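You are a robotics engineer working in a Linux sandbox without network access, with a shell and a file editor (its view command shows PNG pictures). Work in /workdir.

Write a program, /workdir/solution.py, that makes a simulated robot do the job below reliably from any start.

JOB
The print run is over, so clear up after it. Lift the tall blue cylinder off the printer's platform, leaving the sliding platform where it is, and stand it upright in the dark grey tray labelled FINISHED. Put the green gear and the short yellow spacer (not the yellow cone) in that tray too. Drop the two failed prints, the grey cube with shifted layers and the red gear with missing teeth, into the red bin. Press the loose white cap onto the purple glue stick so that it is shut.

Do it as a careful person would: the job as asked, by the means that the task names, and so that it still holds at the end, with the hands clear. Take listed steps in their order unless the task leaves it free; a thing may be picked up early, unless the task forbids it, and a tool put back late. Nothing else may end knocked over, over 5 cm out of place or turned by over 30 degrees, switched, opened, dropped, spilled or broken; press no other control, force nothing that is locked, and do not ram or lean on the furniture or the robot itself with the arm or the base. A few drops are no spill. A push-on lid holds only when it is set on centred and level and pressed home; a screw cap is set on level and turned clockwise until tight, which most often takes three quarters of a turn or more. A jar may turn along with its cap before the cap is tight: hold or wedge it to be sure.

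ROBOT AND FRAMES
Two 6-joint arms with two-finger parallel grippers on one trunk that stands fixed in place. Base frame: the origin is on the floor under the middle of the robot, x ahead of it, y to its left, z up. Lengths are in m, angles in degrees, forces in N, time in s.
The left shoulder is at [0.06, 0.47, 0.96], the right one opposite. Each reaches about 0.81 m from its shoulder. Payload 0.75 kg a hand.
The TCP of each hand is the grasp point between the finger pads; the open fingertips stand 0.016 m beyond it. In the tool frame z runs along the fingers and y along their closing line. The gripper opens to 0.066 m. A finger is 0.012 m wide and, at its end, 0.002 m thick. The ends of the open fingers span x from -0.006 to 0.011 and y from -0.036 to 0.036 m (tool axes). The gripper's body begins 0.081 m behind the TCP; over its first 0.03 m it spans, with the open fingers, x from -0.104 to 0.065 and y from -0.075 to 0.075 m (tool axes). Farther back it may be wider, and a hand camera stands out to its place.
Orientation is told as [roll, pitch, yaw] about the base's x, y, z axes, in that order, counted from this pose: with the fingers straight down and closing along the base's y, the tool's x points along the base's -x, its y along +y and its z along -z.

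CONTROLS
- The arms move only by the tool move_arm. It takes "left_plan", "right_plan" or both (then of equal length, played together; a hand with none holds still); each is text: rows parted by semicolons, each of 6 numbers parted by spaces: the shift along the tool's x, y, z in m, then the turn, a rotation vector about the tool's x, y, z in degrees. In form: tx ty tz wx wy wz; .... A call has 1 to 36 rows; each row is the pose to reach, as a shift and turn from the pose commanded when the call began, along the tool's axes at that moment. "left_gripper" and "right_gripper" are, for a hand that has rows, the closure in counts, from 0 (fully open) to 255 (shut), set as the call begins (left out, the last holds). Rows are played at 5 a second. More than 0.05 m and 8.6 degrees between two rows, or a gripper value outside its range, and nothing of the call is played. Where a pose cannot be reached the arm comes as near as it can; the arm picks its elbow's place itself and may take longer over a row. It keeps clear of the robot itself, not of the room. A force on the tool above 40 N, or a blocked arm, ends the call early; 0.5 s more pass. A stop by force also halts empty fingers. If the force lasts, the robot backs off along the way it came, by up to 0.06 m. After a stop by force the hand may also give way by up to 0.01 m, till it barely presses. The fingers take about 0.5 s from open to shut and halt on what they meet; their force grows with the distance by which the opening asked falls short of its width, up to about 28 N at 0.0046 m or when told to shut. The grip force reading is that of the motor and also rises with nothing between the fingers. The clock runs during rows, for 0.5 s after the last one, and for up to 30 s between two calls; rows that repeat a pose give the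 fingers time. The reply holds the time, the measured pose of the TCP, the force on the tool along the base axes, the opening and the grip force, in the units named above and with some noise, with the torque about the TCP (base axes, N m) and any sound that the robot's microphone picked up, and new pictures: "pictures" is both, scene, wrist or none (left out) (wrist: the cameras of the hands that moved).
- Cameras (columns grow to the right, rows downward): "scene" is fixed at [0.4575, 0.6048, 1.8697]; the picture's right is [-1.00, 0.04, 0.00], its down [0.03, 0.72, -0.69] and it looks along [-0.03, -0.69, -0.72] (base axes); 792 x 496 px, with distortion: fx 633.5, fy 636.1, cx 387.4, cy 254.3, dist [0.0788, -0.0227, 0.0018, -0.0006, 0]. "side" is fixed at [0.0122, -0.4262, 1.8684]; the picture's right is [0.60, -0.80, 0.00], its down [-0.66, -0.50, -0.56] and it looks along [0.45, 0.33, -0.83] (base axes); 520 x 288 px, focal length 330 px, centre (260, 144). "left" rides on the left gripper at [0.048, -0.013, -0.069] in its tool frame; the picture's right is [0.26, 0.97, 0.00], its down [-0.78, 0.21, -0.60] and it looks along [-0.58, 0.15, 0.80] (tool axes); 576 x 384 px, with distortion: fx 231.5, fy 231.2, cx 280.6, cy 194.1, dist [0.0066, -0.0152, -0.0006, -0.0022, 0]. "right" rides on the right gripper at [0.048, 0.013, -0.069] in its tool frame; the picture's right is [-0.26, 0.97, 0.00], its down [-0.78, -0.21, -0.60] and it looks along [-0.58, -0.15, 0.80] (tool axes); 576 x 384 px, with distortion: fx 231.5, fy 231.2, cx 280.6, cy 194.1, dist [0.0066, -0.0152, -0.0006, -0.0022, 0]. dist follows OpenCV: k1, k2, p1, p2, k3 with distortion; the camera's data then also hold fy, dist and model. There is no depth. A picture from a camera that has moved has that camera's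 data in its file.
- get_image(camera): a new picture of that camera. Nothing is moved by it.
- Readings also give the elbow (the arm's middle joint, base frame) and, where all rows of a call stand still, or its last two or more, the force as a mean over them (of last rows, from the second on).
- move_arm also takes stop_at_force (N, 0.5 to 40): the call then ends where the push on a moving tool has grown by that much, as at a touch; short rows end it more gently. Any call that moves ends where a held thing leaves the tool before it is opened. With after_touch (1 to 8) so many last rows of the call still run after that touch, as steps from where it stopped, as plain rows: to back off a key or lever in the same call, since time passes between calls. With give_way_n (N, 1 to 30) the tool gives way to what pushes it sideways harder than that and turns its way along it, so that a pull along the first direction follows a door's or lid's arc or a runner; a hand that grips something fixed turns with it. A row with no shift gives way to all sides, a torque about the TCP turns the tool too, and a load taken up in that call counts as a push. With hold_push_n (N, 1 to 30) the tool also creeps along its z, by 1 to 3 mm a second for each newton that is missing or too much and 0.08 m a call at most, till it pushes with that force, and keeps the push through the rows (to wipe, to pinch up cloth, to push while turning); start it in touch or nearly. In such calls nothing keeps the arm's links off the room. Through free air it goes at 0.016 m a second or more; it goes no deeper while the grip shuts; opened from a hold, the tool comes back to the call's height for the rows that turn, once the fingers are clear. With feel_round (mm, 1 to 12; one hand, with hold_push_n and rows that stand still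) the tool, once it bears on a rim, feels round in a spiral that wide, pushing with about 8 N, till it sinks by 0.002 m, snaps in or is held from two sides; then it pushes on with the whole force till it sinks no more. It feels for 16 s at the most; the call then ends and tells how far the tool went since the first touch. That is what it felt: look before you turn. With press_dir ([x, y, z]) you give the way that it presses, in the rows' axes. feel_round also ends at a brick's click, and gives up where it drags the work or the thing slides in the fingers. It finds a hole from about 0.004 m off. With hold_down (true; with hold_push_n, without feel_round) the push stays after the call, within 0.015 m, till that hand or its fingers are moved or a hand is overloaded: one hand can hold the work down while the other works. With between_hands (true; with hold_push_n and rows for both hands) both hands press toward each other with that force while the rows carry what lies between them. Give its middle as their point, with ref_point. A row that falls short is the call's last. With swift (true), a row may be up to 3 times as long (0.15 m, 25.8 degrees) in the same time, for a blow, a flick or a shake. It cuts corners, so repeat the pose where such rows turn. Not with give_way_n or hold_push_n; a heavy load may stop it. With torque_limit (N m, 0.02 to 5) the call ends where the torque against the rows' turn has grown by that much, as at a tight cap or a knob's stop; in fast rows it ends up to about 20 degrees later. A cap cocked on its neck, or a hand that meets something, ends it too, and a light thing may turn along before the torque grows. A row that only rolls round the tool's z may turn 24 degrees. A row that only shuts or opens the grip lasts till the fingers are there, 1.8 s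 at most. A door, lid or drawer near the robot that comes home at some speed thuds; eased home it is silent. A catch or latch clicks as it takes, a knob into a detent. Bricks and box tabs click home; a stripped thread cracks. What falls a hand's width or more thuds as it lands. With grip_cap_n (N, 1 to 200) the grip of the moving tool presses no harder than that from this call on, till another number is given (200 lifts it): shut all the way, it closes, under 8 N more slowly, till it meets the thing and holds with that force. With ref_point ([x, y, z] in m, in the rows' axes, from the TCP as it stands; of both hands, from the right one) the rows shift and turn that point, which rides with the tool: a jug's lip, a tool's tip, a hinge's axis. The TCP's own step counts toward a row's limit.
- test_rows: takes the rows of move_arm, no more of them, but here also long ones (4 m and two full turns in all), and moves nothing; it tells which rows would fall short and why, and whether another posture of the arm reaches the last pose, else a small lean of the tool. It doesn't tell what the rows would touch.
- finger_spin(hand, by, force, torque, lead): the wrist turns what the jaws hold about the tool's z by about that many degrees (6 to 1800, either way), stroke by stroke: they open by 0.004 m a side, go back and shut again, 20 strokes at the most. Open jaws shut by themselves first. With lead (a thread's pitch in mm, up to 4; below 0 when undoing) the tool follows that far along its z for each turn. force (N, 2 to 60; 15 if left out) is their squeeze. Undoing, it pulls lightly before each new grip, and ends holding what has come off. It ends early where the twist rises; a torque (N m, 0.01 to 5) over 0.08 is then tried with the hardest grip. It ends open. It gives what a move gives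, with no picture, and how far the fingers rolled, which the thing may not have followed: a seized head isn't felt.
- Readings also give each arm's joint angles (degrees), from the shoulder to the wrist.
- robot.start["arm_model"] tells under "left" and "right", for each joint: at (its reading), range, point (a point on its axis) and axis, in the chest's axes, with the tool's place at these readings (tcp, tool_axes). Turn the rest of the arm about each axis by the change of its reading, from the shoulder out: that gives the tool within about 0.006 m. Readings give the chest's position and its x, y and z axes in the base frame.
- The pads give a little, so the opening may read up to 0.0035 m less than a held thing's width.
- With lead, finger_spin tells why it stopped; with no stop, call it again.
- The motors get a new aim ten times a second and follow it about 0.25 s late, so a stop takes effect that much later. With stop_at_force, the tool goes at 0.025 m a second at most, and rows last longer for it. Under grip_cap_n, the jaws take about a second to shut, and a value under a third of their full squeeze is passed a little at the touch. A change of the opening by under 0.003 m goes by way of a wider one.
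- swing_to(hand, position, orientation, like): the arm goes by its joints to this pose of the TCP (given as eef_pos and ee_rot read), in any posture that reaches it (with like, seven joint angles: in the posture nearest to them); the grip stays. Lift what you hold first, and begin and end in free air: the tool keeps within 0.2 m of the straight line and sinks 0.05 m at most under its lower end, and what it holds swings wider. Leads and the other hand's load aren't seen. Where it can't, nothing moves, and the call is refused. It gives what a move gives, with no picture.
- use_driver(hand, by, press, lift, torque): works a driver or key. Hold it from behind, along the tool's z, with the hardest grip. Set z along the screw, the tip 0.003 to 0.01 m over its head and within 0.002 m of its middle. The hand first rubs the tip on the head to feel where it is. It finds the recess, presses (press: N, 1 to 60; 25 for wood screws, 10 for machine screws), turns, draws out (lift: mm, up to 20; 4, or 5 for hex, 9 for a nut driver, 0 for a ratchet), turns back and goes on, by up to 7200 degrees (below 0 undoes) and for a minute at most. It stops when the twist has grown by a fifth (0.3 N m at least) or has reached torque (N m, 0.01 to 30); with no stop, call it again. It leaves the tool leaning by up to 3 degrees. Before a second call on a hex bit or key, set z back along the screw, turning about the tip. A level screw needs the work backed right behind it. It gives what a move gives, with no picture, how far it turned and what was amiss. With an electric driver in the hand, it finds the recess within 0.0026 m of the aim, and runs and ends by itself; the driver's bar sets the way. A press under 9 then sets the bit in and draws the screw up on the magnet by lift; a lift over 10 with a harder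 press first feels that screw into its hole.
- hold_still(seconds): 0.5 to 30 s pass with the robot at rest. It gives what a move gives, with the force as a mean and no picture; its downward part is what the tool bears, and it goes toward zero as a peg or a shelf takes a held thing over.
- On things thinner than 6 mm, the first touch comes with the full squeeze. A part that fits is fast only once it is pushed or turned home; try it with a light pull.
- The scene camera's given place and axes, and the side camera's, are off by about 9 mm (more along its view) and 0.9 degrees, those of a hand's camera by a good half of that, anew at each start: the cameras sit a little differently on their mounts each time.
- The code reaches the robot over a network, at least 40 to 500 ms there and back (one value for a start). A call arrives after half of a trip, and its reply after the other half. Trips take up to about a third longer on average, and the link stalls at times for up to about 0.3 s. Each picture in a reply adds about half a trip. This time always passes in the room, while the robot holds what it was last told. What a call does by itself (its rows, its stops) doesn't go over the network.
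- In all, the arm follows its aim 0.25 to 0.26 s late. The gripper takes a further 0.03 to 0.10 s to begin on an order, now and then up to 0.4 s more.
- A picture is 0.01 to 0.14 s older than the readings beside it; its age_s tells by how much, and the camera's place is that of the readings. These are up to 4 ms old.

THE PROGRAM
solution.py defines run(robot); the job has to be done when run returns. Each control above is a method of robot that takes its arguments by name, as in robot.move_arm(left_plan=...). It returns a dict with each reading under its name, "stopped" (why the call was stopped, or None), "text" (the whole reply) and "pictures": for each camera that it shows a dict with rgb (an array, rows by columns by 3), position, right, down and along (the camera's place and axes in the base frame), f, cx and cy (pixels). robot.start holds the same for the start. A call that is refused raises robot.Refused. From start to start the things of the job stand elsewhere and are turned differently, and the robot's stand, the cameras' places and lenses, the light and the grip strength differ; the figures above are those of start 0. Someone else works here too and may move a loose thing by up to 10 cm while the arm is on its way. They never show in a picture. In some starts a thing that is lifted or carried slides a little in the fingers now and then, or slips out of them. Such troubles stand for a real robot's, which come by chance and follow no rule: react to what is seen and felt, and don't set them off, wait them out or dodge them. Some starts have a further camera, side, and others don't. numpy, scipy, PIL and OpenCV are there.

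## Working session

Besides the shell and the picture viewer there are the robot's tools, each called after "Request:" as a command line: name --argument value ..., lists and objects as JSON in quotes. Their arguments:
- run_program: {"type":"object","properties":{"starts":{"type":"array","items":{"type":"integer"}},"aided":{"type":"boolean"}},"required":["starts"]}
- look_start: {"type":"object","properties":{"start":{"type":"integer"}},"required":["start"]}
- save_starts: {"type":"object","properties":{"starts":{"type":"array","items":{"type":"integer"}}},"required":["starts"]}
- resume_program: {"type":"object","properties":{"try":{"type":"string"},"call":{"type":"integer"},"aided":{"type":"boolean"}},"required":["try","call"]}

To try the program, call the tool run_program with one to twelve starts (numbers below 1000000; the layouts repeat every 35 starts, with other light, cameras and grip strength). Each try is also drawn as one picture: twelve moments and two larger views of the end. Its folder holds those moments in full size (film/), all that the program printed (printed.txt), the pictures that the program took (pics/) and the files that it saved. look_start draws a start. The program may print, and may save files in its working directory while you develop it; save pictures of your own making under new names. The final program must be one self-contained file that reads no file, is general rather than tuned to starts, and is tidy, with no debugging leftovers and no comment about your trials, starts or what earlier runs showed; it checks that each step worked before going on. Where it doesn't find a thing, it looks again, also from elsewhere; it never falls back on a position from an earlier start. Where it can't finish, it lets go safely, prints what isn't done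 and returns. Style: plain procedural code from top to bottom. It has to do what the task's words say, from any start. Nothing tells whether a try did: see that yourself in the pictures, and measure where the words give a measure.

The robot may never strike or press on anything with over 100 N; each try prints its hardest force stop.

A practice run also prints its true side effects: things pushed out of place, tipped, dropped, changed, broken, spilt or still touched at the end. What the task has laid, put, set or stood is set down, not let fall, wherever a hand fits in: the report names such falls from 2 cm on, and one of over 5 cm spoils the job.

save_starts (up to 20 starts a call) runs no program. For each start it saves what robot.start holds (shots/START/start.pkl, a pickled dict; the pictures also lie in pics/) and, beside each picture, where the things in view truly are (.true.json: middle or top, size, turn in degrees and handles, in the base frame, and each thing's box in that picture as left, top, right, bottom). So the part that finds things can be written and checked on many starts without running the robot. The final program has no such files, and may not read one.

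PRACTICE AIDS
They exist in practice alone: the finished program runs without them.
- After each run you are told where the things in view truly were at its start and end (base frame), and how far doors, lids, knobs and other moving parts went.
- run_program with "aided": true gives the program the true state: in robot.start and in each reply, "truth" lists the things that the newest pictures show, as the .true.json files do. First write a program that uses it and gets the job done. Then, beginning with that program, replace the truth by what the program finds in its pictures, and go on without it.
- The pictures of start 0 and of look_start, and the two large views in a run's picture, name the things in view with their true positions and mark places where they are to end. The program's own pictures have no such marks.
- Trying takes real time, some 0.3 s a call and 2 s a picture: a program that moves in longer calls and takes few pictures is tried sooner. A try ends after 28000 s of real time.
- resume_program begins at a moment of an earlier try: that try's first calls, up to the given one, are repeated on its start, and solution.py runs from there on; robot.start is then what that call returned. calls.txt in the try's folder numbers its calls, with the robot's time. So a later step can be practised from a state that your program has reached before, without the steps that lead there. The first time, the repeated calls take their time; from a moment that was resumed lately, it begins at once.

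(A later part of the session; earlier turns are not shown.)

```bash
cd /workdir && cat src/d_arm.py src/f_plan.py
```

```text
# ---------------------------------------------------------------- the arms

# For each joint: the step from the joint before it, and which of its own axes it turns about.
LINKS = [((0, 0, 0), 2), ((0, 0, 0), 1), ((0.0596, 0, 0.3), 1), ((0, 0, 0.3), 2), ((0, 0, 0), 1), ((0, 0, 0), 2)]
HAND_LENGTH = 0.1997
LOWEST = np.array([-150, -80, 22, -150, -90, -160])
HIGHEST = np.array([150, 62, 160, 150, 117, 160])
FINGERS_DOWN = np.diag([-1.0, 1.0, -1.0])
FULL_GAP = 0.066
FLAT = 58


def shoulder(side):
    return np.array([0.06, 0.47 * SIDE[side], 0.96])


def hand_axes(yaw, tilt):
    """Tool axes with a level closing line; tilt swings the fingers from straight down toward the yaw."""
    return rz(yaw) @ ry(-tilt) @ FINGERS_DOWN


def tilt_of(tool):
    return 180 - lean(tool)


def chain(side, angles):
    """The tool's pose for these joint angles, with the joints' places and the tool's motion per degree."""
    at, axes, joints, lines = shoulder(side), np.eye(3), [], []
    for (step, axis), angle in zip(LINKS, angles):
        at = at + axes @ step
        axes = axes @ turn(angle * np.eye(3)[axis])
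        joints.append(at)
        lines.append(axes[:, axis])
    joints, lines, at = np.array(joints), np.array(lines), at + HAND_LENGTH * axes[:, 2]
    return dict(at=at, turn=axes, joints=joints, slopes=np.r_[np.radians(np.cross(lines, at - joints)).T, lines.T])


def posture(side, tool):
    """Joint angles for a tool pose with the elbow up, or None where the arm does not reach it."""
    wrist = tool["at"] - HAND_LENGTH * tool["turn"][:, 2] - shoulder(side)
    upper, fore, span = np.hypot(0.0596, 0.3), 0.3, np.linalg.norm(wrist)
    if not 0.1 < span < upper + fore:
        return None
    crook = np.arctan2(0.0596, 0.3)
    lift = np.arccos(wrist[2] / span) - np.arccos((upper ** 2 + span ** 2 - fore ** 2) / (2 * upper * span)) - crook
    bend = np.arccos((span ** 2 - upper ** 2 - fore ** 2) / (2 * upper * fore)) + crook
    rest = (rz(bearing(wrist)) @ ry(np.degrees(lift + bend))).T @ tool["turn"]
    sign = 1 if rest[0, 2] > 0 else -1
    angles = np.array([bearing(wrist), np.degrees(lift), np.degrees(bend), bearing(sign * rest[:, 2]),
                       sign * np.degrees(np.arccos(np.clip(rest[2, 2], -1, 1))), bearing(sign * rest[2] * [-1, 1, 0])])
    return angles if ((angles > LOWEST) & (angles < HIGHEST)).all() else None


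def solve(side, tool, seed, offsets=0.0, straight=False):
    """Joint readings near the seed for a tool pose. Straight gives up the yaw to keep the forearm unrolled."""
    weights = np.diag([1000, 1000, 1000, 2, 2, 0 if straight else 2.0]) ** 2
    pull = np.diag([0, 0, 0, 100.0 * straight, 0, 0])
    angles = np.array(seed, float)
    for _ in range(12):
        now = chain(side, angles + offsets)
        miss = np.r_[tool["at"] - now["at"], turn_vector(tool["turn"] @ now["turn"].T)]
        pushed = now["slopes"].T @ weights
        step = np.linalg.solve(pushed @ now["slopes"] + pull + 0.05 * np.eye(6), pushed @ miss - pull @ angles)
        angles = np.clip(angles + np.clip(step, -20, 20), LOWEST - 7, HIGHEST + 4)
        if np.abs(step).max() < 0.01:
            break
    return angles


def offsets(cell, side):
    """By how much the true joint angles are thought to differ from the readings."""
    return cell["errors"][SLOTS[side]].reshape(2, 6).sum(0)


def tool_pose(cell, side):
    return chain(side, cell[side]["angles"] + offsets(cell, side))


def angles_for(cell, side, tool, seed=None):
    """Joint readings that truly bring the tool to a pose, or None."""
    seed = posture(side, tool) if seed is None else seed
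    if seed is None:
        return None
    if tilt_of(tool) > FLAT:
        seed = seed * [1, 1, 1, 0, 1, 0]
    return solve(side, tool, seed, offsets(cell, side), tilt_of(tool) > FLAT)


def read(cell, reply):
    """Takes both arms' readings from a reply."""
    cell["heard"] += str(reply.get("heard", ""))
    for side, sign in SIDE.items():
        arm = cell[side]
        seed = np.array(reply[side + "_joint angles"])[[0, 1, 3, 4, 5, 6]] * [-sign, 1, 1, -sign, 1, -sign]
        axes = Rotation.from_euler("xyz", reply[side + "_ee_rot"], degrees=True).as_matrix() @ FINGERS_DOWN
        angles = solve(side, dict(at=np.array(reply[side + "_eef_pos"]), turn=axes), seed)
        fade(cell, side, np.linalg.norm(angles - arm.get("angles", angles)))
        arm.update(angles=angles, gap=reply[side + "_finger_gap"], force=np.array(reply[side + "_wrist_force"]))


def expected_lag(cell, side, angles, ways):
    """Reading minus command at each joint, after it has turned the given way (0 up, 1 down)."""
    reach = np.linalg.norm((chain(side, angles)["at"] - shoulder(side))[:2])
    lags = np.array([[-0.1, 0.15, -0.05, -0.2, -0.2, -0.1], [0.1, 4.2 * reach, 0.65, 0.2, 0.55, 0.1]])
    return (lags + cell[side]["learnt"])[ways, range(6)]


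def swing(cell, side, aim):
    """Sets the commanded pose outright, so that later rows count from a known pose."""
    tool = chain(side, aim)
    angles = Rotation.from_matrix(tool["turn"] @ FINGERS_DOWN).as_euler("xyz", degrees=True)
    try:
        read(cell, cell["robot"].swing_to(hand=side, position=tool["at"].tolist(), orientation=angles.tolist()))
        cell[side]["aim"] = aim
    except cell["robot"].Refused:
        cell[side]["aim"] = cell[side]["angles"]


def play(cell, side, aims, **options):
    """Commands a list of joint angles as rows. Returns the last reply; its "stopped" tells of trouble."""
    arm = cell[side]
    while aims:
        batch, aims = aims[:36], aims[36:]
        origin = chain(side, arm["aim"])
        rows = [np.r_[relative(origin, tool["at"]), turn_vector(origin["turn"].T @ tool["turn"])]
                for tool in (chain(side, aim) for aim in batch)]
        options[side + "_plan"] = "; ".join(" ".join(f"{value:.6f}" for value in row) for row in rows)
        reply = cell["robot"].move_arm(**options)
        read(cell, reply)
        arm["aim"] = batch[-1]
        if reply["stopped"] or "out of reach" in reply["text"]:
            arm["aim"] = arm["angles"]
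            if "commanded pose is now the measured one" not in reply["text"]:
                swing(cell, side, arm["angles"] - expected_lag(cell, side, arm["angles"], arm["ways"]))
            return dict(reply, stopped=reply["stopped"] or "out of reach")
    return reply


def follow(cell, side, path, pace=0.035, learn=True, **options):
    """Moves through a list of joint readings, making up for the joints' lag. True if nothing stopped it."""
    arm = cell[side]
    aims, ways, last = [arm["aim"]], arm["ways"], arm["angles"]
    for angles in path:
        ways = np.where(np.abs(angles - last) > 0.08, (angles < last).astype(int), ways)
        last = np.where(np.abs(angles - last) > 0.08, angles, last)
        start, aim = aims[-1], angles - expected_lag(cell, side, angles, ways)
        motion = np.abs(chain(side, (start + aim) / 2)["slopes"] @ (aim - start))
        count = max(np.linalg.norm(motion[:3]) / pace, np.linalg.norm(motion[3:]) / 6, np.abs(aim - start).max() / 7)
        aims += list(np.linspace(start, aim, int(count) + 2)[1:])
    reply = play(cell, side, aims[1:] + aims[-1:], **options)
    arm["ways"] = ways
    if learn and not reply["stopped"]:
        learnt = arm["learnt"][ways, range(6)] + 0.6 * (arm["angles"] - path[-1])
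        arm["learnt"][ways, range(6)] = np.clip(learnt, -1.2, 1.2)
    return not reply["stopped"]


def line(cell, side, start, goal):
    """Joint readings along a straight line of the tool, from a posture to a pose."""
    begin = chain(side, start + offsets(cell, side))
    change = np.r_[goal["at"] - begin["at"], turn_vector(goal["turn"] @ begin["turn"].T)]
    path = [start]
    for share in np.linspace(0, 1, int(np.linalg.norm(change[:3]) / 0.015) + 2)[1:]:
        path.append(angles_for(cell, side, nudged(begin, share * change), path[-1]))
    return path[1:]


def slide(cell, side, goal, tolerance=None, **options):
    """Moves the tool straight to a pose; with a tolerance it corrects until it is that near."""
    for _ in range(5):
        if not follow(cell, side, line(cell, side, cell[side]["angles"], goal), 0.02, **options):
            return False
        miss = np.linalg.norm(tool_pose(cell, side)["at"] - goal["at"])
        if tolerance is None or miss < tolerance:
            return True
    return miss < 2 * tolerance + 0.001


def set_gap(cell, side, gap):
    """Opens or shuts the fingers where they are."""
    counts = int(np.clip(round(255 * (1 - gap / FULL_GAP)), 0, 255))
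    play(cell, side, [cell[side]["aim"]] * 3, **{side + "_gripper": counts})


# ---------------------------------------------------------------- choosing poses and routes

PINCH = np.array([0.003, 0.0, 0.008])
ENOUGH_ROOM = 0.014
STAND_OFF = 0.065


def backed(tool, distance):
    return dict(tool, at=tool["at"] - distance * tool["turn"][:, 2])


def raised(tool, height):
    return dict(tool, at=tool["at"] + height * UP)


def hand_balls(gap, load=None):
    """The hand and its load as balls in the tool frame: x, y, z, radius, and 1 where it may touch the table."""
    rail = grid([-0.009, 0.009], np.linspace(-0.062, 0.062, 9), [-0.087])
    mount = grid(np.linspace(-0.093, -0.035, 5), [-0.012, 0.012], [-0.1, -0.117])
    camera = grid([0.03, 0.05], [-0.013, 0.013], [-0.075])
    balls = [[*point, 0.015, 0] for point in np.r_[rail, mount, camera]]
    balls += [[0, 0, -back, 0.038, 0] for back in np.arange(0.11, 0.24, 0.03)]
    for back in (0, 0.006, 0.013, 0.021, 0.03, 0.04, 0.05, 0.062, 0.074, 0.086):
        xs = np.clip([-0.004 - 0.3 * back, 0.009 + 0.22 * back], -0.023, 0.023)
        section = grid(xs, gap / 2 + np.array([0, min(0.003 + 0.44 * back, 0.024)]), [0.016 - back])
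        balls += [[x, sign * y, z, 0, 1] for x, y, z in section for sign in (-1, 1)]
    if load:
        balls += [[*point, 0, 1] for point in corners(load)[::3]]
    return np.array(balls)


def obstacles(cell, without=()):
    """All that the hand must keep off, as prisms."""
    held = [cell[side]["load"]["name"] for side in SIDE if cell[side]["load"]]
    if cell["printer"] is None:
        rows = [[*PRINTER_AREA.mean(0), 0, *np.ptp(PRINTER_AREA, axis=0) / 2, 0, TABLE, 1.6]]
    else:
        x, y = cell["printer"]
        rows = [[x + 0.02, y, 0, 0.115, 0.11, 0, TABLE, PLATFORM], [x + 0.24, y + 0.05, 0, 0.2, 0.26, 0, TABLE, 1.6]]
    for name, thing in cell["things"].items():
        if name not in without and name not in held:
            rows += prisms(thing)
    return np.array(rows)


def room(tools, balls, rows):
    """For each tool pose, the least distance from the hand to an obstacle or the table."""
    points = np.array([placed(tool, balls[:, :3]) for tool in tools])
    rows = rows[prism_distances([tool["at"] for tool in tools], rows).min(0) < 0.26]
    over_table = points[..., 2] - TABLE + balls[:, 4] * 2 * ENOUGH_ROOM
    free = np.minimum(prism_distances(points, rows).min(-1, initial=1), over_table)
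    return (free - balls[:, 3]).min(1)


def best_option(side, options, balls, rows, enough=ENOUGH_ROOM):
    """Of (cost, tool poses) options, the reachable one with the most room in millimetres less its cost."""
    best = dict(merit=-np.inf, room=-np.inf, tool=None)
    for cost, tools in sorted(options, key=lambda option: option[0]):
        if 1000 * enough - cost <= best["merit"]:
            break
        postures = [posture(side, tool) for tool in tools]
        if any(angles is None for angles in postures):
            continue
        _, _, elbow, _, wrist, _ = np.min(postures, axis=0)
        cost += 0.1 * max(0, 45 - elbow) + 0.3 * max(0, 25 - wrist) * (tilt_of(tools[0]) < FLAT)
        free = min(room(tools, balls, rows).min(), enough)
        merit = 1000 * free - cost - 6000 * max(0, 0.005 - free)
        if merit > best["merit"]:
            best = dict(merit=merit, room=free, tool=tools[0])
    return best


def opening(name):
    return min(FULL_GAP, SHAPES[name]["width"] + 0.028)


def loose_gap(name):
    """How far the fingers open to let go: just a little, except beside what topples easily."""
    return opening(name) if name in ("cylinder", "cap") else SHAPES[name]["width"] + 0.009


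def yaws_toward(side, point, tilt, step=15):
    """Yaws to try at a place, each with its cost. A flat hand stays in line with its arm."""
    turns = [0] if tilt > FLAT else np.arange(-105, 106, step)
    return [(bearing(point - shoulder(side)) + by, abs(by) / 30) for by in turns]


def way_in(tool):
    """The poses that the open hand passes on its way to a grip and back."""
    return [tool, backed(tool, 0.03), backed(tool, STAND_OFF), raised(tool, 0.02)]


def choose_grip(cell, side, thing, tilt, cramped):
    """The best pose to take a thing with, for one arm and tilt. A cramped grip is higher up and may lean."""
    name, options = thing["name"], []
    tips = 0.0025 + 0.008 * np.cos(np.radians(tilt)) + 0.007 * abs(np.sin(np.radians(tilt)))
    point = thing["at"] + UP * (max(SHAPES[name]["hold"], tips) + 0.004 * cramped)
    for yaw, cost in yaws_toward(side, point, tilt, 7.5):
        if name == "cube":
            skew = (yaw - bearing(thing["turn"][:, 0]) + 45) % 180 - 45
            cost += min(abs(skew), abs(skew - 90) + 10) / 2.5
        for sideways in (0, -12, 12) if cramped and name not in ("cylinder", "cap") else [0]:
            axes = rz(yaw) @ turn([sideways, 0, 0]) @ hand_axes(0, tilt)
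            options.append((cost + abs(sideways) / 3, way_in(dict(at=point - axes @ PINCH, turn=axes))))
    return best_option(side, options, hand_balls(opening(name)), obstacles(cell, [name]))


def as_load(tool, thing):
    """A thing's pose in the tool frame once the fingers have centred it and squared it to their pads."""
    held = placed(thing, UP * SHAPES[thing["name"]]["hold"])
    axes = tool["turn"].T @ thing["turn"]
    axes = aligning(axes[:, 2], axes[:, 2] * [1, 0, 1]) @ axes
    return dict(name=thing["name"], at=relative(tool, held) * [1, 0, 1] - axes[:, 2] * SHAPES[thing["name"]]["hold"], turn=axes)


def upright_at(load, point, axes):
    """The tool pose, near these axes, that stands the load upright on a point."""
    axes = aligning(axes @ load["turn"][:, 2], UP) @ axes
    return dict(at=point - axes @ load["at"], turn=axes)


def goal_spots(cell, name, goal):
    """Places for a thing's foot at a goal, and the cost of each."""
    if goal == "stick":
        return placed(cell["things"]["stick"], UP * SEATED)[None], [0]
    if goal == "table":
        spots = grid(np.arange(0.25, 0.65, 0.02), np.arange(-0.45, 0.4, 0.02), [TABLE])
        spots = spots[inside(cell["ground"], spots[:, :2])]
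        gaps = prism_distances(spots + 0.01 * UP, obstacles(cell, [name])).min(1)
        boxed = np.array([any(within(box, spot) for box in boxes(cell)) for spot in spots], bool)
        return spots[~boxed], (40 * np.abs(spots[:, 1]) + 200 * np.maximum(0.08 - gaps, 0))[~boxed]
    length, width, wall = SHAPES[goal]["walls"]
    half = np.array([length, width]) - wall - SHAPES[name]["radius"] - 0.011
    liked = np.array(LIKED_SPOTS[name])
    if goal == "tray":
        spots = grid(np.linspace(-half[0], half[0], 7), np.linspace(-half[1], half[1], 13), [0.004])
    else:
        spots = np.concatenate([grid(x + np.array([-0.012, 0, 0.012]), y - np.sign(y) * np.array([0, 0.012]),
                                     np.arange(0.02, 0.16, 0.015)) for x, y in liked])
    astray = np.linalg.norm(spots[:, None, :2] - liked, axis=2).min(1)
    return placed(cell["things"][goal], spots), 140 * astray + 70 * spots[:, 2]


def choose_release(cell, side, load, goal, earlier=None):
    """The best pose to let go of a load, upright, at a goal. Only what is dropped may be tipped for more reach."""
    tilt = np.degrees(np.arctan2(-load["turn"][0, 2], -load["turn"][2, 2]))
    spots, costs = goal_spots(cell, load["name"], goal)
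    options = []
    for yaw, turn_cost in yaws_toward(side, np.mean(spots, axis=0), tilt) if len(spots) else []:
        for tipped in (0, 15, 30) if goal == "bin" else [0]:
            pose = upright_at(load, 0, hand_axes(yaw, tilt))
            swivel = turn(-tipped * rz(yaw)[:, 1])
            for spot, cost in zip(spots, costs):
                tool = dict(at=spot + swivel @ pose["at"], turn=swivel @ pose["turn"])
                if earlier:
                    cost += min(4, 150 * np.abs(tool["at"] - earlier["at"]).max() + 10 * np.abs(tool["turn"] - earlier["turn"]).max())
                options.append((cost + turn_cost + 0.8 * tipped, [tool, raised(tool, HOVER[goal])]))
    rows = obstacles(cell, [load["name"]] + ["stick"] * (goal == "stick"))
    return best_option(side, options, hand_balls(loose_gap(load["name"]), load), rows, 0.01)


def choose_transfer(cell, name, goal, cramped=False):
    """The arm and grip that suit both taking a thing and leaving it at a goal, or None."""
    thing, plans, best = cell["things"][name], [], None
    least, liked, most = TILTS.get(name, TILTS["others"])
    for side in SIDE:
        for tilt in np.arange(least, most + 1, 5):
            grip = choose_grip(cell, side, thing, tilt, cramped)
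            if grip["room"] > (-0.003 if cramped else 0.003):
                plans.append(dict(grip, side=side, goal=goal, merit=grip["merit"] - abs(tilt - liked) / 12))
    for plan in sorted(plans, key=lambda plan: -plan["merit"]):
        if best and plan["merit"] + 9 < best["merit"]:
            break
        release = choose_release(cell, plan["side"], as_load(plan["tool"], thing), goal)
        if release["room"] > 0.002 and (not best or plan["merit"] + release["merit"] > best["merit"]):
            best = dict(plan, merit=plan["merit"] + release["merit"])
    return best or (None if cramped else choose_transfer(cell, name, goal, True))


def lifted(cell, side, angles, height):
    """Joint readings with the tool raised to a height, drawn in as far as the arm's reach needs."""
    tool = chain(side, angles + offsets(cell, side))
    if tool["at"][2] >= height:
        return angles
    wrist = tool["joints"][3] - shoulder(side) + (height - tool["at"][2]) * UP
    wrist[2] = min(wrist[2], 0.46)
    wrist[:2] *= min(1, np.sqrt(0.59 ** 2 - wrist[2] ** 2) / np.linalg.norm(wrist[:2]))
    return angles_for(cell, side, dict(tool, at=tool["at"] + shoulder(side) + wrist - tool["joints"][3]), angles)


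def travel(cell, side, goal):
    """Takes the hand to a pose by the lowest route that keeps clear of everything."""
    arm, end = cell[side], angles_for(cell, side, goal)
    if end is None:
        return False
    balls, rows, routes = hand_balls(arm["gap"], arm["load"]), obstacles(cell), []
    for height in (0, 1.04, 1.09, 1.14, 1.19, 1.24, 1.29):
        route = [arm["angles"], lifted(cell, side, arm["angles"], height), lifted(cell, side, end, height), end]
        steps = np.concatenate([np.linspace(a, b, int(np.abs(b - a).max() / 3) + 2) for a, b in zip(route, route[1:])])
        tools = [chain(side, angles + offsets(cell, side)) for angles in steps]
        free = room(tools, balls, rows)
        near = [free[k] - 0.003 + 0.1 * np.linalg.norm([tool["at"] - tools[k]["at"] for tool in tools], axis=1) for k in (0, -1)]
        routes.append(((free - np.minimum(np.minimum(*near), 0.03)).min(), route))
        if routes[-1][0] >= 0:
            break
    route = max(routes, key=lambda option: option[0])[1]
    return follow(cell, side, route[1:], 0.025 if arm["load"] else 0.035)


def choose_viewpoint(cell, side, point, distance, turned=0):
    """A pose from which a hand's camera has a clear view of a place."""
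    rows, options, load = obstacles(cell), [], cell[side]["load"]
    ahead = distance * np.array([-0.7, 0, 0.5] if load else [0, 0, 1])
    for tilt in range(-10, 56, 10):
        for yaw, _ in yaws_toward(side, point, tilt)[2:-2]:
            tool = dict(at=point - hand_axes(yaw, tilt) @ ahead, turn=hand_axes(yaw, tilt))
            sight = np.linspace(placed(tool, cell[side]["mount"]["position"]), point, 30)[:-6]
            blocked = prism_distances(sight, rows).min() < 0.012
            cost = abs(yaw - bearing(point - shoulder(side)) - turned) / 15 + abs(tilt - 5) / 8 + 15 * blocked
            options.append((cost, [tool]))
    return best_option(side, options, hand_balls(FULL_GAP, load), rows, 0.03)
```

```bash
cd /workdir && cat src/g_job.py exp/tail.py
```

```text
# ---------------------------------------------------------------- the job

GOALS = {"cylinder": "tray", "green gear": "tray", "spacer": "tray", "cube": "bin", "red gear": "bin", "cap": "stick"}
# Where each thing is best left, in the axes of the tray or bin: apart, and along the bin's walls.
LIKED_SPOTS = {"cylinder": [(0.021, 0.051)], "green gear": [(-0.024, -0.017)], "spacer": [(0.034, -0.045)],
               "cube": [(-0.015, -0.038), (0.016, 0.04)], "red gear": [(-0.068, -0.028)]}
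# The least, the liked and the most tilt of the hand; a flat hand passes under the print head.
TILTS = {"cylinder": (60, 60, 80), "cap": (15, 30, 55), "others": (0, 20, 55)}
HOVER = {"tray": 0.05, "bin": 0.025, "stick": 0.046, "table": 0.04}
SEATED = 0.068


def rest_pose(side):
    return dict(at=np.array([0.29, 0.47 * SIDE[side], 1.17]), turn=hand_axes(0, 8))


def park(cell, side):
    for _ in range(2):
        if np.linalg.norm(tool_pose(cell, side)["at"] - rest_pose(side)["at"]) > 0.06:
            travel(cell, side, rest_pose(side))


def take_turn(cell, side):
    """Gets the other arm out of this one's way."""
    cell["busy"] = side
    park(cell, "left" if side == "right" else "right")


def survey(cell, side, stations):
    """Looks over the table with one hand's camera from stations (x, y, tilt) at a safe height."""
    for x, y, tilt in stations:
        at = np.array([x, y, 1.17])
        station = dict(at=at, turn=hand_axes(bearing(at - shoulder(side)) / 2, tilt))
        follow(cell, side, [angles_for(cell, side, station)])
        look(cell, side)


def get_bearings(cell):
    """Finds the things, and from them the printer and a stretch of table that things can be put down on."""
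    for side in SIDE:
        swing(cell, side, posture(side, rest_pose(side)))
    survey(cell, "left", [(0.3, 0.24, 12), (0.29, 0.44, 5)])
    survey(cell, "right", [(0.28, -0.45, 8), (0.3, -0.28, 12), (0.3, -0.1, 20)])
    if not {"cylinder", "tray", "bin"} <= set(cell["things"]):
        survey(cell, "right", [(0.36, -0.05, 30), (0.38, -0.2, 25), (0.38, -0.35, 20), (0.36, -0.5, 15)])
    if "cylinder" in cell["things"]:
        cell["printer"] = cell["things"]["cylinder"]["at"][:2]
    feet = [thing["at"][:2] for name, thing in cell["things"].items() if name != "cylinder"]
    if len(feet) > 2:
        cell["ground"] = cv2.convexHull(np.float32(feet))[:, 0]


def inspect(cell, name, point, distance=0.15, turned=0):
    """Looks at a place with the better placed hand. True if the thing shows there."""
    views = {side: choose_viewpoint(cell, side, point, distance, turned) for side in SIDE}
    side = max(views, key=lambda side: views[side]["merit"] + 4 * (side == cell["busy"]) - 10 * bool(cell[side]["load"]))
    if views[side]["room"] < 0.012:
        return False
    take_turn(cell, side)
    if cell[side]["gap"] < 0.06 and not cell[side]["load"]:
        set_gap(cell, side, FULL_GAP)
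    travel(cell, side, views[side]["tool"])
    return name in look(cell, side, name)


def confirm(cell, name):
    """Whether a thing shows at or near where it was last, from one of two sides."""
    return name in cell["things"] and (inspect(cell, name, middle(cell["things"][name])) or
                                       inspect(cell, name, middle(cell["things"][name]), 0.22, 30))


def hints(cell, name, least):
    """Places where the fixed cameras see something like a thing, likeliest first."""
    for side in SIDE:
        park(cell, side)
    fits = []
    for camera in cell["fixed"]:
        view = make_view(cell, camera, cell["robot"].get_image(camera=camera)["pictures"][camera])
        fits += [fit for fit in candidates(cell, view, name, *home_area(name), 8) if fit["sure"] > least]
    return [middle(fit) for fit in sorted(fits, key=lambda fit: -fit["sure"])[:3]]


def comb(cell, name, places):
    """Looks for a thing at one place after another, until two close pictures agree on it."""
    last = cell["things"].pop(name, None)
    for place in places:
        if inspect(cell, name, place, 0.2) and inspect(cell, name, middle(cell["things"][name])):
            return True
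        cell["things"].pop(name, None)
    if last:
        believe(cell, last)
    return False


def search(cell, name):
    """Looks for a thing: where it was last, then where the fixed cameras hint, then all over the table."""
    everywhere = [np.array([x, y, TABLE]) for y in (0.05, 0.25, -0.15, -0.35, 0.45, -0.55) for x in (0.36, 0.56)]
    return confirm(cell, name) or comb(cell, name, hints(cell, name, 0.25) + everywhere)


def holds(cell, side, name):
    """Whether the fingers stand as far apart as they should on this thing."""
    return -0.009 < cell[side]["gap"] - SHAPES[name]["width"] < (0.013 if name == "cube" else 0.007)


def still_held(cell, side):
    """Checks the grip; if the load is gone, notes where to look for it."""
    load = cell[side]["load"]
    if load and not holds(cell, side, load["name"]):
        believe(cell, held_pose(cell, side))
        cell[side]["load"] = None
    return bool(cell[side]["load"])


def close_in(cell, name, plan):
    """Brings the open hand round a thing from its stand-off, correcting by two pictures. True if it got there."""
    side, planned = plan["side"], cell["things"][name]
    for distance in (0.028, 0):
        seen = name in look(cell, side, name)
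        thing = cell["things"][name]
        if not seen and (distance or not cell["unclear"].count(name)):
            cell["unclear"] += [name] * (not distance)
            return False
        tool = dict(plan["tool"], at=plan["tool"]["at"] + thing["at"] - planned["at"])
        free = room(way_in(tool), hand_balls(opening(name)), obstacles(cell, [name])).min()
        twist = abs((bearing(thing["turn"][:, 0]) - bearing(planned["turn"][:, 0]) + 90) % 180 - 90)
        if np.linalg.norm(thing["at"] - planned["at"]) > 0.015 or free < min(plan["room"] - 0.003, 0.004) or \
                (name == "cube" and twist > 12):
            return False
        if not slide(cell, side, backed(tool, distance), None if distance else 0.002):
            return False
    return True


def pick(cell, name):
    """Takes a thing and lifts it. Returns the plan that it was taken by, or None."""
    for _ in range(3):
        plan = choose_transfer(cell, name, GOALS[name]) or choose_transfer(cell, name, "table")
        if not plan:
            return None
        side = plan["side"]
        take_turn(cell, side)
        if abs(cell[side]["gap"] - opening(name)) > 0.003:
            set_gap(cell, side, opening(name))
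        if travel(cell, side, backed(plan["tool"], STAND_OFF)) and close_in(cell, name, plan):
            set_gap(cell, side, 0)
            if holds(cell, side, name):
                break
            set_gap(cell, side, opening(name))
        slide(cell, side, backed(plan["tool"], STAND_OFF))
        if name not in cell["shown"]:
            return None
    else:
        return None
    tool = tool_pose(cell, side)
    cell[side]["load"] = as_load(tool, cell["things"][name])
    if slide(cell, side, raised(tool, 0.02)) and slide(cell, side, backed(raised(tool, 0.035), 0.02)):
        look(cell, side)
    return plan if still_held(cell, side) else None


def bring_over(cell, side, goal):
    """Carries the load to above a goal and checks that the goal is still there. Returns the pose to let go at, or None."""
    earlier, arrived, searched = None, False, False
    for _ in range(6):
        release = choose_release(cell, side, cell[side]["load"], goal, earlier)
        if release["room"] < 0.002:
            return None
        if arrived and np.abs(release["tool"]["at"] - earlier["at"]).max() < 0.012 and \
                np.abs(release["tool"]["turn"] - earlier["turn"]).max() < 0.2:
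            return release["tool"]
        earlier = release["tool"]
        take_turn(cell, side)
        arrived = travel(cell, side, raised(earlier, HOVER[goal]))
        if not still_held(cell, side):
            return None
        if arrived and goal not in look(cell, side, goal) | {"table"} and goal not in glance(cell, goal) and not searched:
            searched, arrived = True, False
            if not search(cell, goal):
                return None
        if not still_held(cell, side):
            return None
    return None


def let_go(cell, side):
    """Opens the fingers and draws the hand away."""
    thing, tool = held_pose(cell, side), tool_pose(cell, side)
    believe(cell, thing, 0.004, 0.5)
    set_gap(cell, side, loose_gap(thing["name"]))
    cell[side]["load"] = None
    if tilt_of(tool) > FLAT:
        slide(cell, side, backed(raised(tool, 0.005), 0.05))
    else:
        slide(cell, side, raised(tool, 0.04))
        slide(cell, side, backed(raised(tool, 0.04), 0.03))


def set_down(cell, side, goal):
    """Takes the load to the tray, the bin or the table and leaves it there. True if it was let go as planned."""
    for _ in range(2):
        tool = bring_over(cell, side, goal) if still_held(cell, side) else None
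        if not tool:
            return False
        if slide(cell, side, raised(tool, 0.012), 0.004):
            slide(cell, side, raised(tool, -0.005 * (goal != "bin")), learn=False)
        if still_held(cell, side) and np.linalg.norm(tool_pose(cell, side)["at"] - tool["at"]) < 0.014:
            let_go(cell, side)
            return True
    return False


def press_cap(cell, side):
    """Lines the held cap up with the stick and presses it on. True if it snapped home."""
    for _ in range(4):
        tool = bring_over(cell, side, "stick") if still_held(cell, side) else None
        if not tool:
            return False
        slide(cell, side, raised(tool, 0.039), 0.0015)
        if "stick" not in look(cell, side, "stick") or not still_held(cell, side):
            continue
        seat = upright_at(cell[side]["load"], placed(cell["things"]["stick"], UP * SEATED), tool["turn"])
        if np.linalg.norm(seat["at"] - tool["at"]) > 0.008 or not slide(cell, side, raised(seat, 0.024), 0.001):
            continue
        cell["heard"] = ""
        for depth in (0.016, 0.01, 0.004, 0, -0.005, -0.01, -0.016, -0.023):
            slide(cell, side, raised(seat, depth), learn=False)
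            height = tool_pose(cell, side)["at"][2] - seat["at"][2]
            if "snap" in cell["heard"] or not still_held(cell, side) or (height > 0.005 and height - depth > 0.016):
                break
        if "snap" in cell["heard"]:
            slide(cell, side, seat, learn=False)
            let_go(cell, side)
            return True
        slide(cell, side, raised(seat, 0.03), learn=False)
    return False


def is_done(cell, name):
    """Whether a thing was last seen where the job wants it."""
    thing, goal = cell["things"].get(name), cell["things"].get(GOALS[name])
    if name in cell["binned"] or not (thing and goal):
        return name in cell["binned"]
    if name == "cap":
        return cell["snapped"] and np.linalg.norm(relative(goal, thing["at"]) - UP * SEATED) < 0.008
    return within(goal, thing["at"])


def see_to(cell, name):
    """Tries again and again to get one thing where the job wants it. True once that is confirmed."""
    for needed in (GOALS[name], name):
        if cell["things"].get(needed, dict(trust=0))["trust"] < 0.4 and not search(cell, needed):
            return False
    for _ in range(6):
        plan = pick(cell, name)
        side, goal = (plan["side"], plan["goal"]) if plan else (None, None)
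        if goal == "stick":
            cell["snapped"] = press_cap(cell, side)
            if cell["snapped"]:
                return confirm(cell, name) and is_done(cell, name)
        elif goal and set_down(cell, side, goal) and goal == "bin":
            del cell["things"][name]
            if not comb(cell, name, hints(cell, name, 0.6)) or is_done(cell, name):
                cell["things"].pop(name, None)
                cell["binned"].append(name)
                return True
        if side and not set_down(cell, side, "table") and cell[side]["load"]:
            return False
        if not search(cell, name):
            return False
        if is_done(cell, name):
            return True
    return False


def lower_anyway(cell, side):
    """The last resort for a load with no good place: straight down until it rests, then open."""
    tool = tool_pose(cell, side)
    for drop in np.arange(0.01, corners(held_pose(cell, side))[:, 2].min() - TABLE + 0.015, 0.01):
        if not slide(cell, side, raised(tool, -drop), learn=False) or tool_pose(cell, side)["at"][2] > tool["at"][2] - drop + 0.014:
            break
    let_go(cell, side)


def run(robot):
    cell = set_up(robot)
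    done = dict.fromkeys(GOALS, False)
    get_bearings(cell)
    for name in GOALS:
        done[name] = see_to(cell, name)
        for side in SIDE:
            if still_held(cell, side):
                lower_anyway(cell, side)
    for side in SIDE:
        park(cell, side)
    shown = glance(cell)
    for name, goal in GOALS.items():
        if goal == "tray" and done[name] and not ((name in shown or name in cell["shown"] or search(cell, name)) and is_done(cell, name)):
            done[name] = see_to(cell, name)
    for side in SIDE:
        if still_held(cell, side):
            lower_anyway(cell, side)
        park(cell, side)
    missing = [f"{name} to the {GOALS[name]}" for name in GOALS if not done[name]]
    print("Not done, or not confirmed: " + ", ".join(missing) if missing else "All done.")


# ---- development harness
import pickle as _pk, time as _time, traceback as _tb, sys as _sys
np.set_printoptions(suppress=True,linewidth=220,precision=1)
_N={'cylinder':'cylinder','finished tray':'tray','cube with shifted layers':'cube','reject bin':'bin','gear with missing teeth':'red gear','gear':'green gear','spacer':'spacer','glue stick':'stick','glue stick cap':'cap'}
_D=dict(log=[],truth={},tilt={},cell=None,depth=0,views=[],out=[],events=[],litter={})
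def _p(*a): _D['out'].append(' '.join(['%3d'%len(_D['log']),' '*_D['depth'],*map(str,a)]))
def _event(*a): _p('##',*a);_D['events'].append('%d:'%len(_D['log'])+' '.join(map(str,a)))
def _truth(r):
    T=[(_N[t['name']],np.array(t['centre']),t.get('tilt',0)) for t in r.get('truth') or [] if t['name'] in _N and 'centre' in t]
    for k,c,_ in T:
        if k=='bin' and not _D['litter']: _D['litter']={'cube':c+[-.034,.024,-.046],'red gear':c+[.04,-.009,-.05]}
    cell=_D['cell'];held=[cell[s]['load']['name'] for s in SIDE if cell[s]['load']] if cell else []
    for k in set(t[0] for t in T):
        same=[t for t in T if t[0]==k]
        if k in _D['litter']:
            j=int(np.argmin([np.linalg.norm(t[1]-_D['litter'][k]) for t in same]))
            d=np.linalg.norm(same[j][1]-_D['litter'][k])
            if len(same)>1 or d<.02:
                if d>.006: _event('litter',k,'moved %.0f'%(d*1000))
                _D['litter'][k]=same.pop(j)[1]
        if not same: continue
        _,c,tilt=same[0];old=_D['truth'].get(k)
        if old is not None and k not in held and k not in _D.get('washeld',[]) and (np.linalg.norm(c-old)>.006 or abs(tilt-_D['tilt'][k])>15): _event('moved',k,(c-old)*1000,'tilt',tilt)
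        _D['truth'][k]=c;_D['tilt'][k]=tilt
    _D['washeld']=[k for k in _D.get('washeld',[]) if k not in [t[0] for t in T]]+held
class _Robot:
    def __init__(s,r): s.r=r;s.start=r.start;s.Refused=r.Refused;_D['log'].append(('start',{},r.start));_truth(r.start)
    def __getattr__(s,n):
        def f(**k):
            try: r=getattr(s.r,n)(**k)
            except s.Refused as e: _event('REFUSED',n,e);_D['log'].append((n,k,dict(refused=str(e))));raise
            _D['log'].append((n,k,r));_truth(r)
            extra=[l for l in r['text'].split('\n') if not l.startswith(('left_','right_','left joints','right joints','clock','chest','picture','truth','taken')) and l.strip() and 'joints allow' not in l]
            if r.get('stopped'): _event('stop',r.get('stopped')[:50])
            if extra: _p('!!',' / '.join(extra)[:300])
            return r
        return f
def _wrap(name,after,before=None):
    g=globals()
    if name not in g: return
    f=g[name]
    def w(*a,**k):
        if before: before(*a,**k)
        _D['depth']+=1
        try: r=f(*a,**k)
        finally: _D['depth']-=1
        if after: after(r,*a,**k)
        return r
    g[name]=w
def _err(cell,k):
    t=cell['things'].get(k)
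    for s in SIDE:
        if cell[s]['load'] and cell[s]['load']['name']==k: t=held_pose(cell,s)
    return (middle(t)-_D['truth'][k])*1000 if t and k in _D['truth'] else ''
def _obs(r,cell,cam,pic,wanted=None):
    _D['cell']=cell;ld=cam in SIDE and cell[cam]['load']
    _p('see',cam,'want',wanted,('OK' if wanted in r else 'MISSING') if wanted else '',_err(cell,wanted),','.join(sorted(x[:3] for x in r)),('load %s %s lean %.1f/%s'%(ld['at']*1000,_err(cell,ld['name']),lean(held_pose(cell,cam)),_D['tilt'].get(ld['name'])) if ld else ''))
    _D['views'].append(dict(call=len(_D['log'])-1,cam=cam,shown=r,state=_pk.dumps({k:({a:b for a,b in v.items() if a!='album'} if k in SIDE else v) for k,v in cell.items() if k not in('robot',)})))
def _slide(r,cell,side,goal,tol=None,**k):
    t=tool_pose(cell,side);_p('slide',r,(goal['at']*1000).round(),'miss',(t['at']-goal['at'])*1000,'%.1f'%np.linalg.norm(turn_vector(t['turn']@goal['turn'].T)),'F',cell[side]['force'].round(),*(('rel',(held_pose(cell,side)['at']-cell['things']['stick']['at'])*1000,(_D['truth']['cap']-_D['truth']['stick'])*1000+[0,0,28.5]) if cell[side]['load'] and cell[side]['load']['name']=='cap' and 'cap' in _D['truth'] and np.linalg.norm((_D['truth']['cap']-_D['truth']['stick'])[:2])<.02 else ()))
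def _travel(r,cell,side,goal):
    t=tool_pose(cell,side);_p('travel',side,r,(goal['at']*1000).round(),'tilt %.0f'%tilt_of(goal),'miss %.0f'%(np.linalg.norm(t['at']-goal['at'])*1000),'q',cell[side]['angles'].round().astype(int))
_wrap('observe',_obs);_wrap('slide',_slide);_wrap('travel',_travel)
_wrap('set_gap',lambda r,cell,side,g:_p('gap %.1f -> %.1f'%(g*1000,cell[side]['gap']*1000)))
_wrap('adopt',lambda r,cell,view,fit:r and len(_D['log'])>1 and _p('adopt',view['camera'],fit['name'],(fit['at']*1000).round(),'%.2f'%fit['sure'],_err(cell,fit['name'])))
_wrap('choose_transfer',lambda r,cell,name,goal,*a:_p('plan',name,goal,a,r and (r['side'],round(tilt_of(r['tool'])),round(r['room']*1000))))
_wrap('get_bearings',lambda r,cell,*a:_p('surveyed',{k[:3]:str(np.round(_err(cell,k))) if k in _D['truth'] else '' for k in cell['things']}))
for _n in ('search','see_to','confirm','comb'): _wrap(_n,lambda r,cell,name,*a,_n=_n,**k:_p(_n,name,'->',r),lambda cell,name,*a,_n=_n,**k:_p('==',_n,name))
_run=run
def run(robot):
    t0=_time.process_time()
    try: _run(_Robot(robot))
    except Exception: _event('CRASH');_D['out'].append(_tb.format_exc());print(_tb.format_exc()[-500:])
    finally:
        print('calls',len(_D['log']),'cpu %.0f'%(_time.process_time()-t0),'pics',sum(len(r.get('pictures',{})) for _,_,r in _D['log']),'; '.join(_D['events'])[:400])
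        open('trace.txt','w').write('\n'.join(_D['out'])+'\n')
        for _,_,r in _D['log']:
            for p in r.get('pictures',{}).values(): p['rgb']=cv2.imencode('.png',p['rgb'])[1]
        _pk.dump((_D['log'],_D['views']),open('log.pkl','wb'))
```

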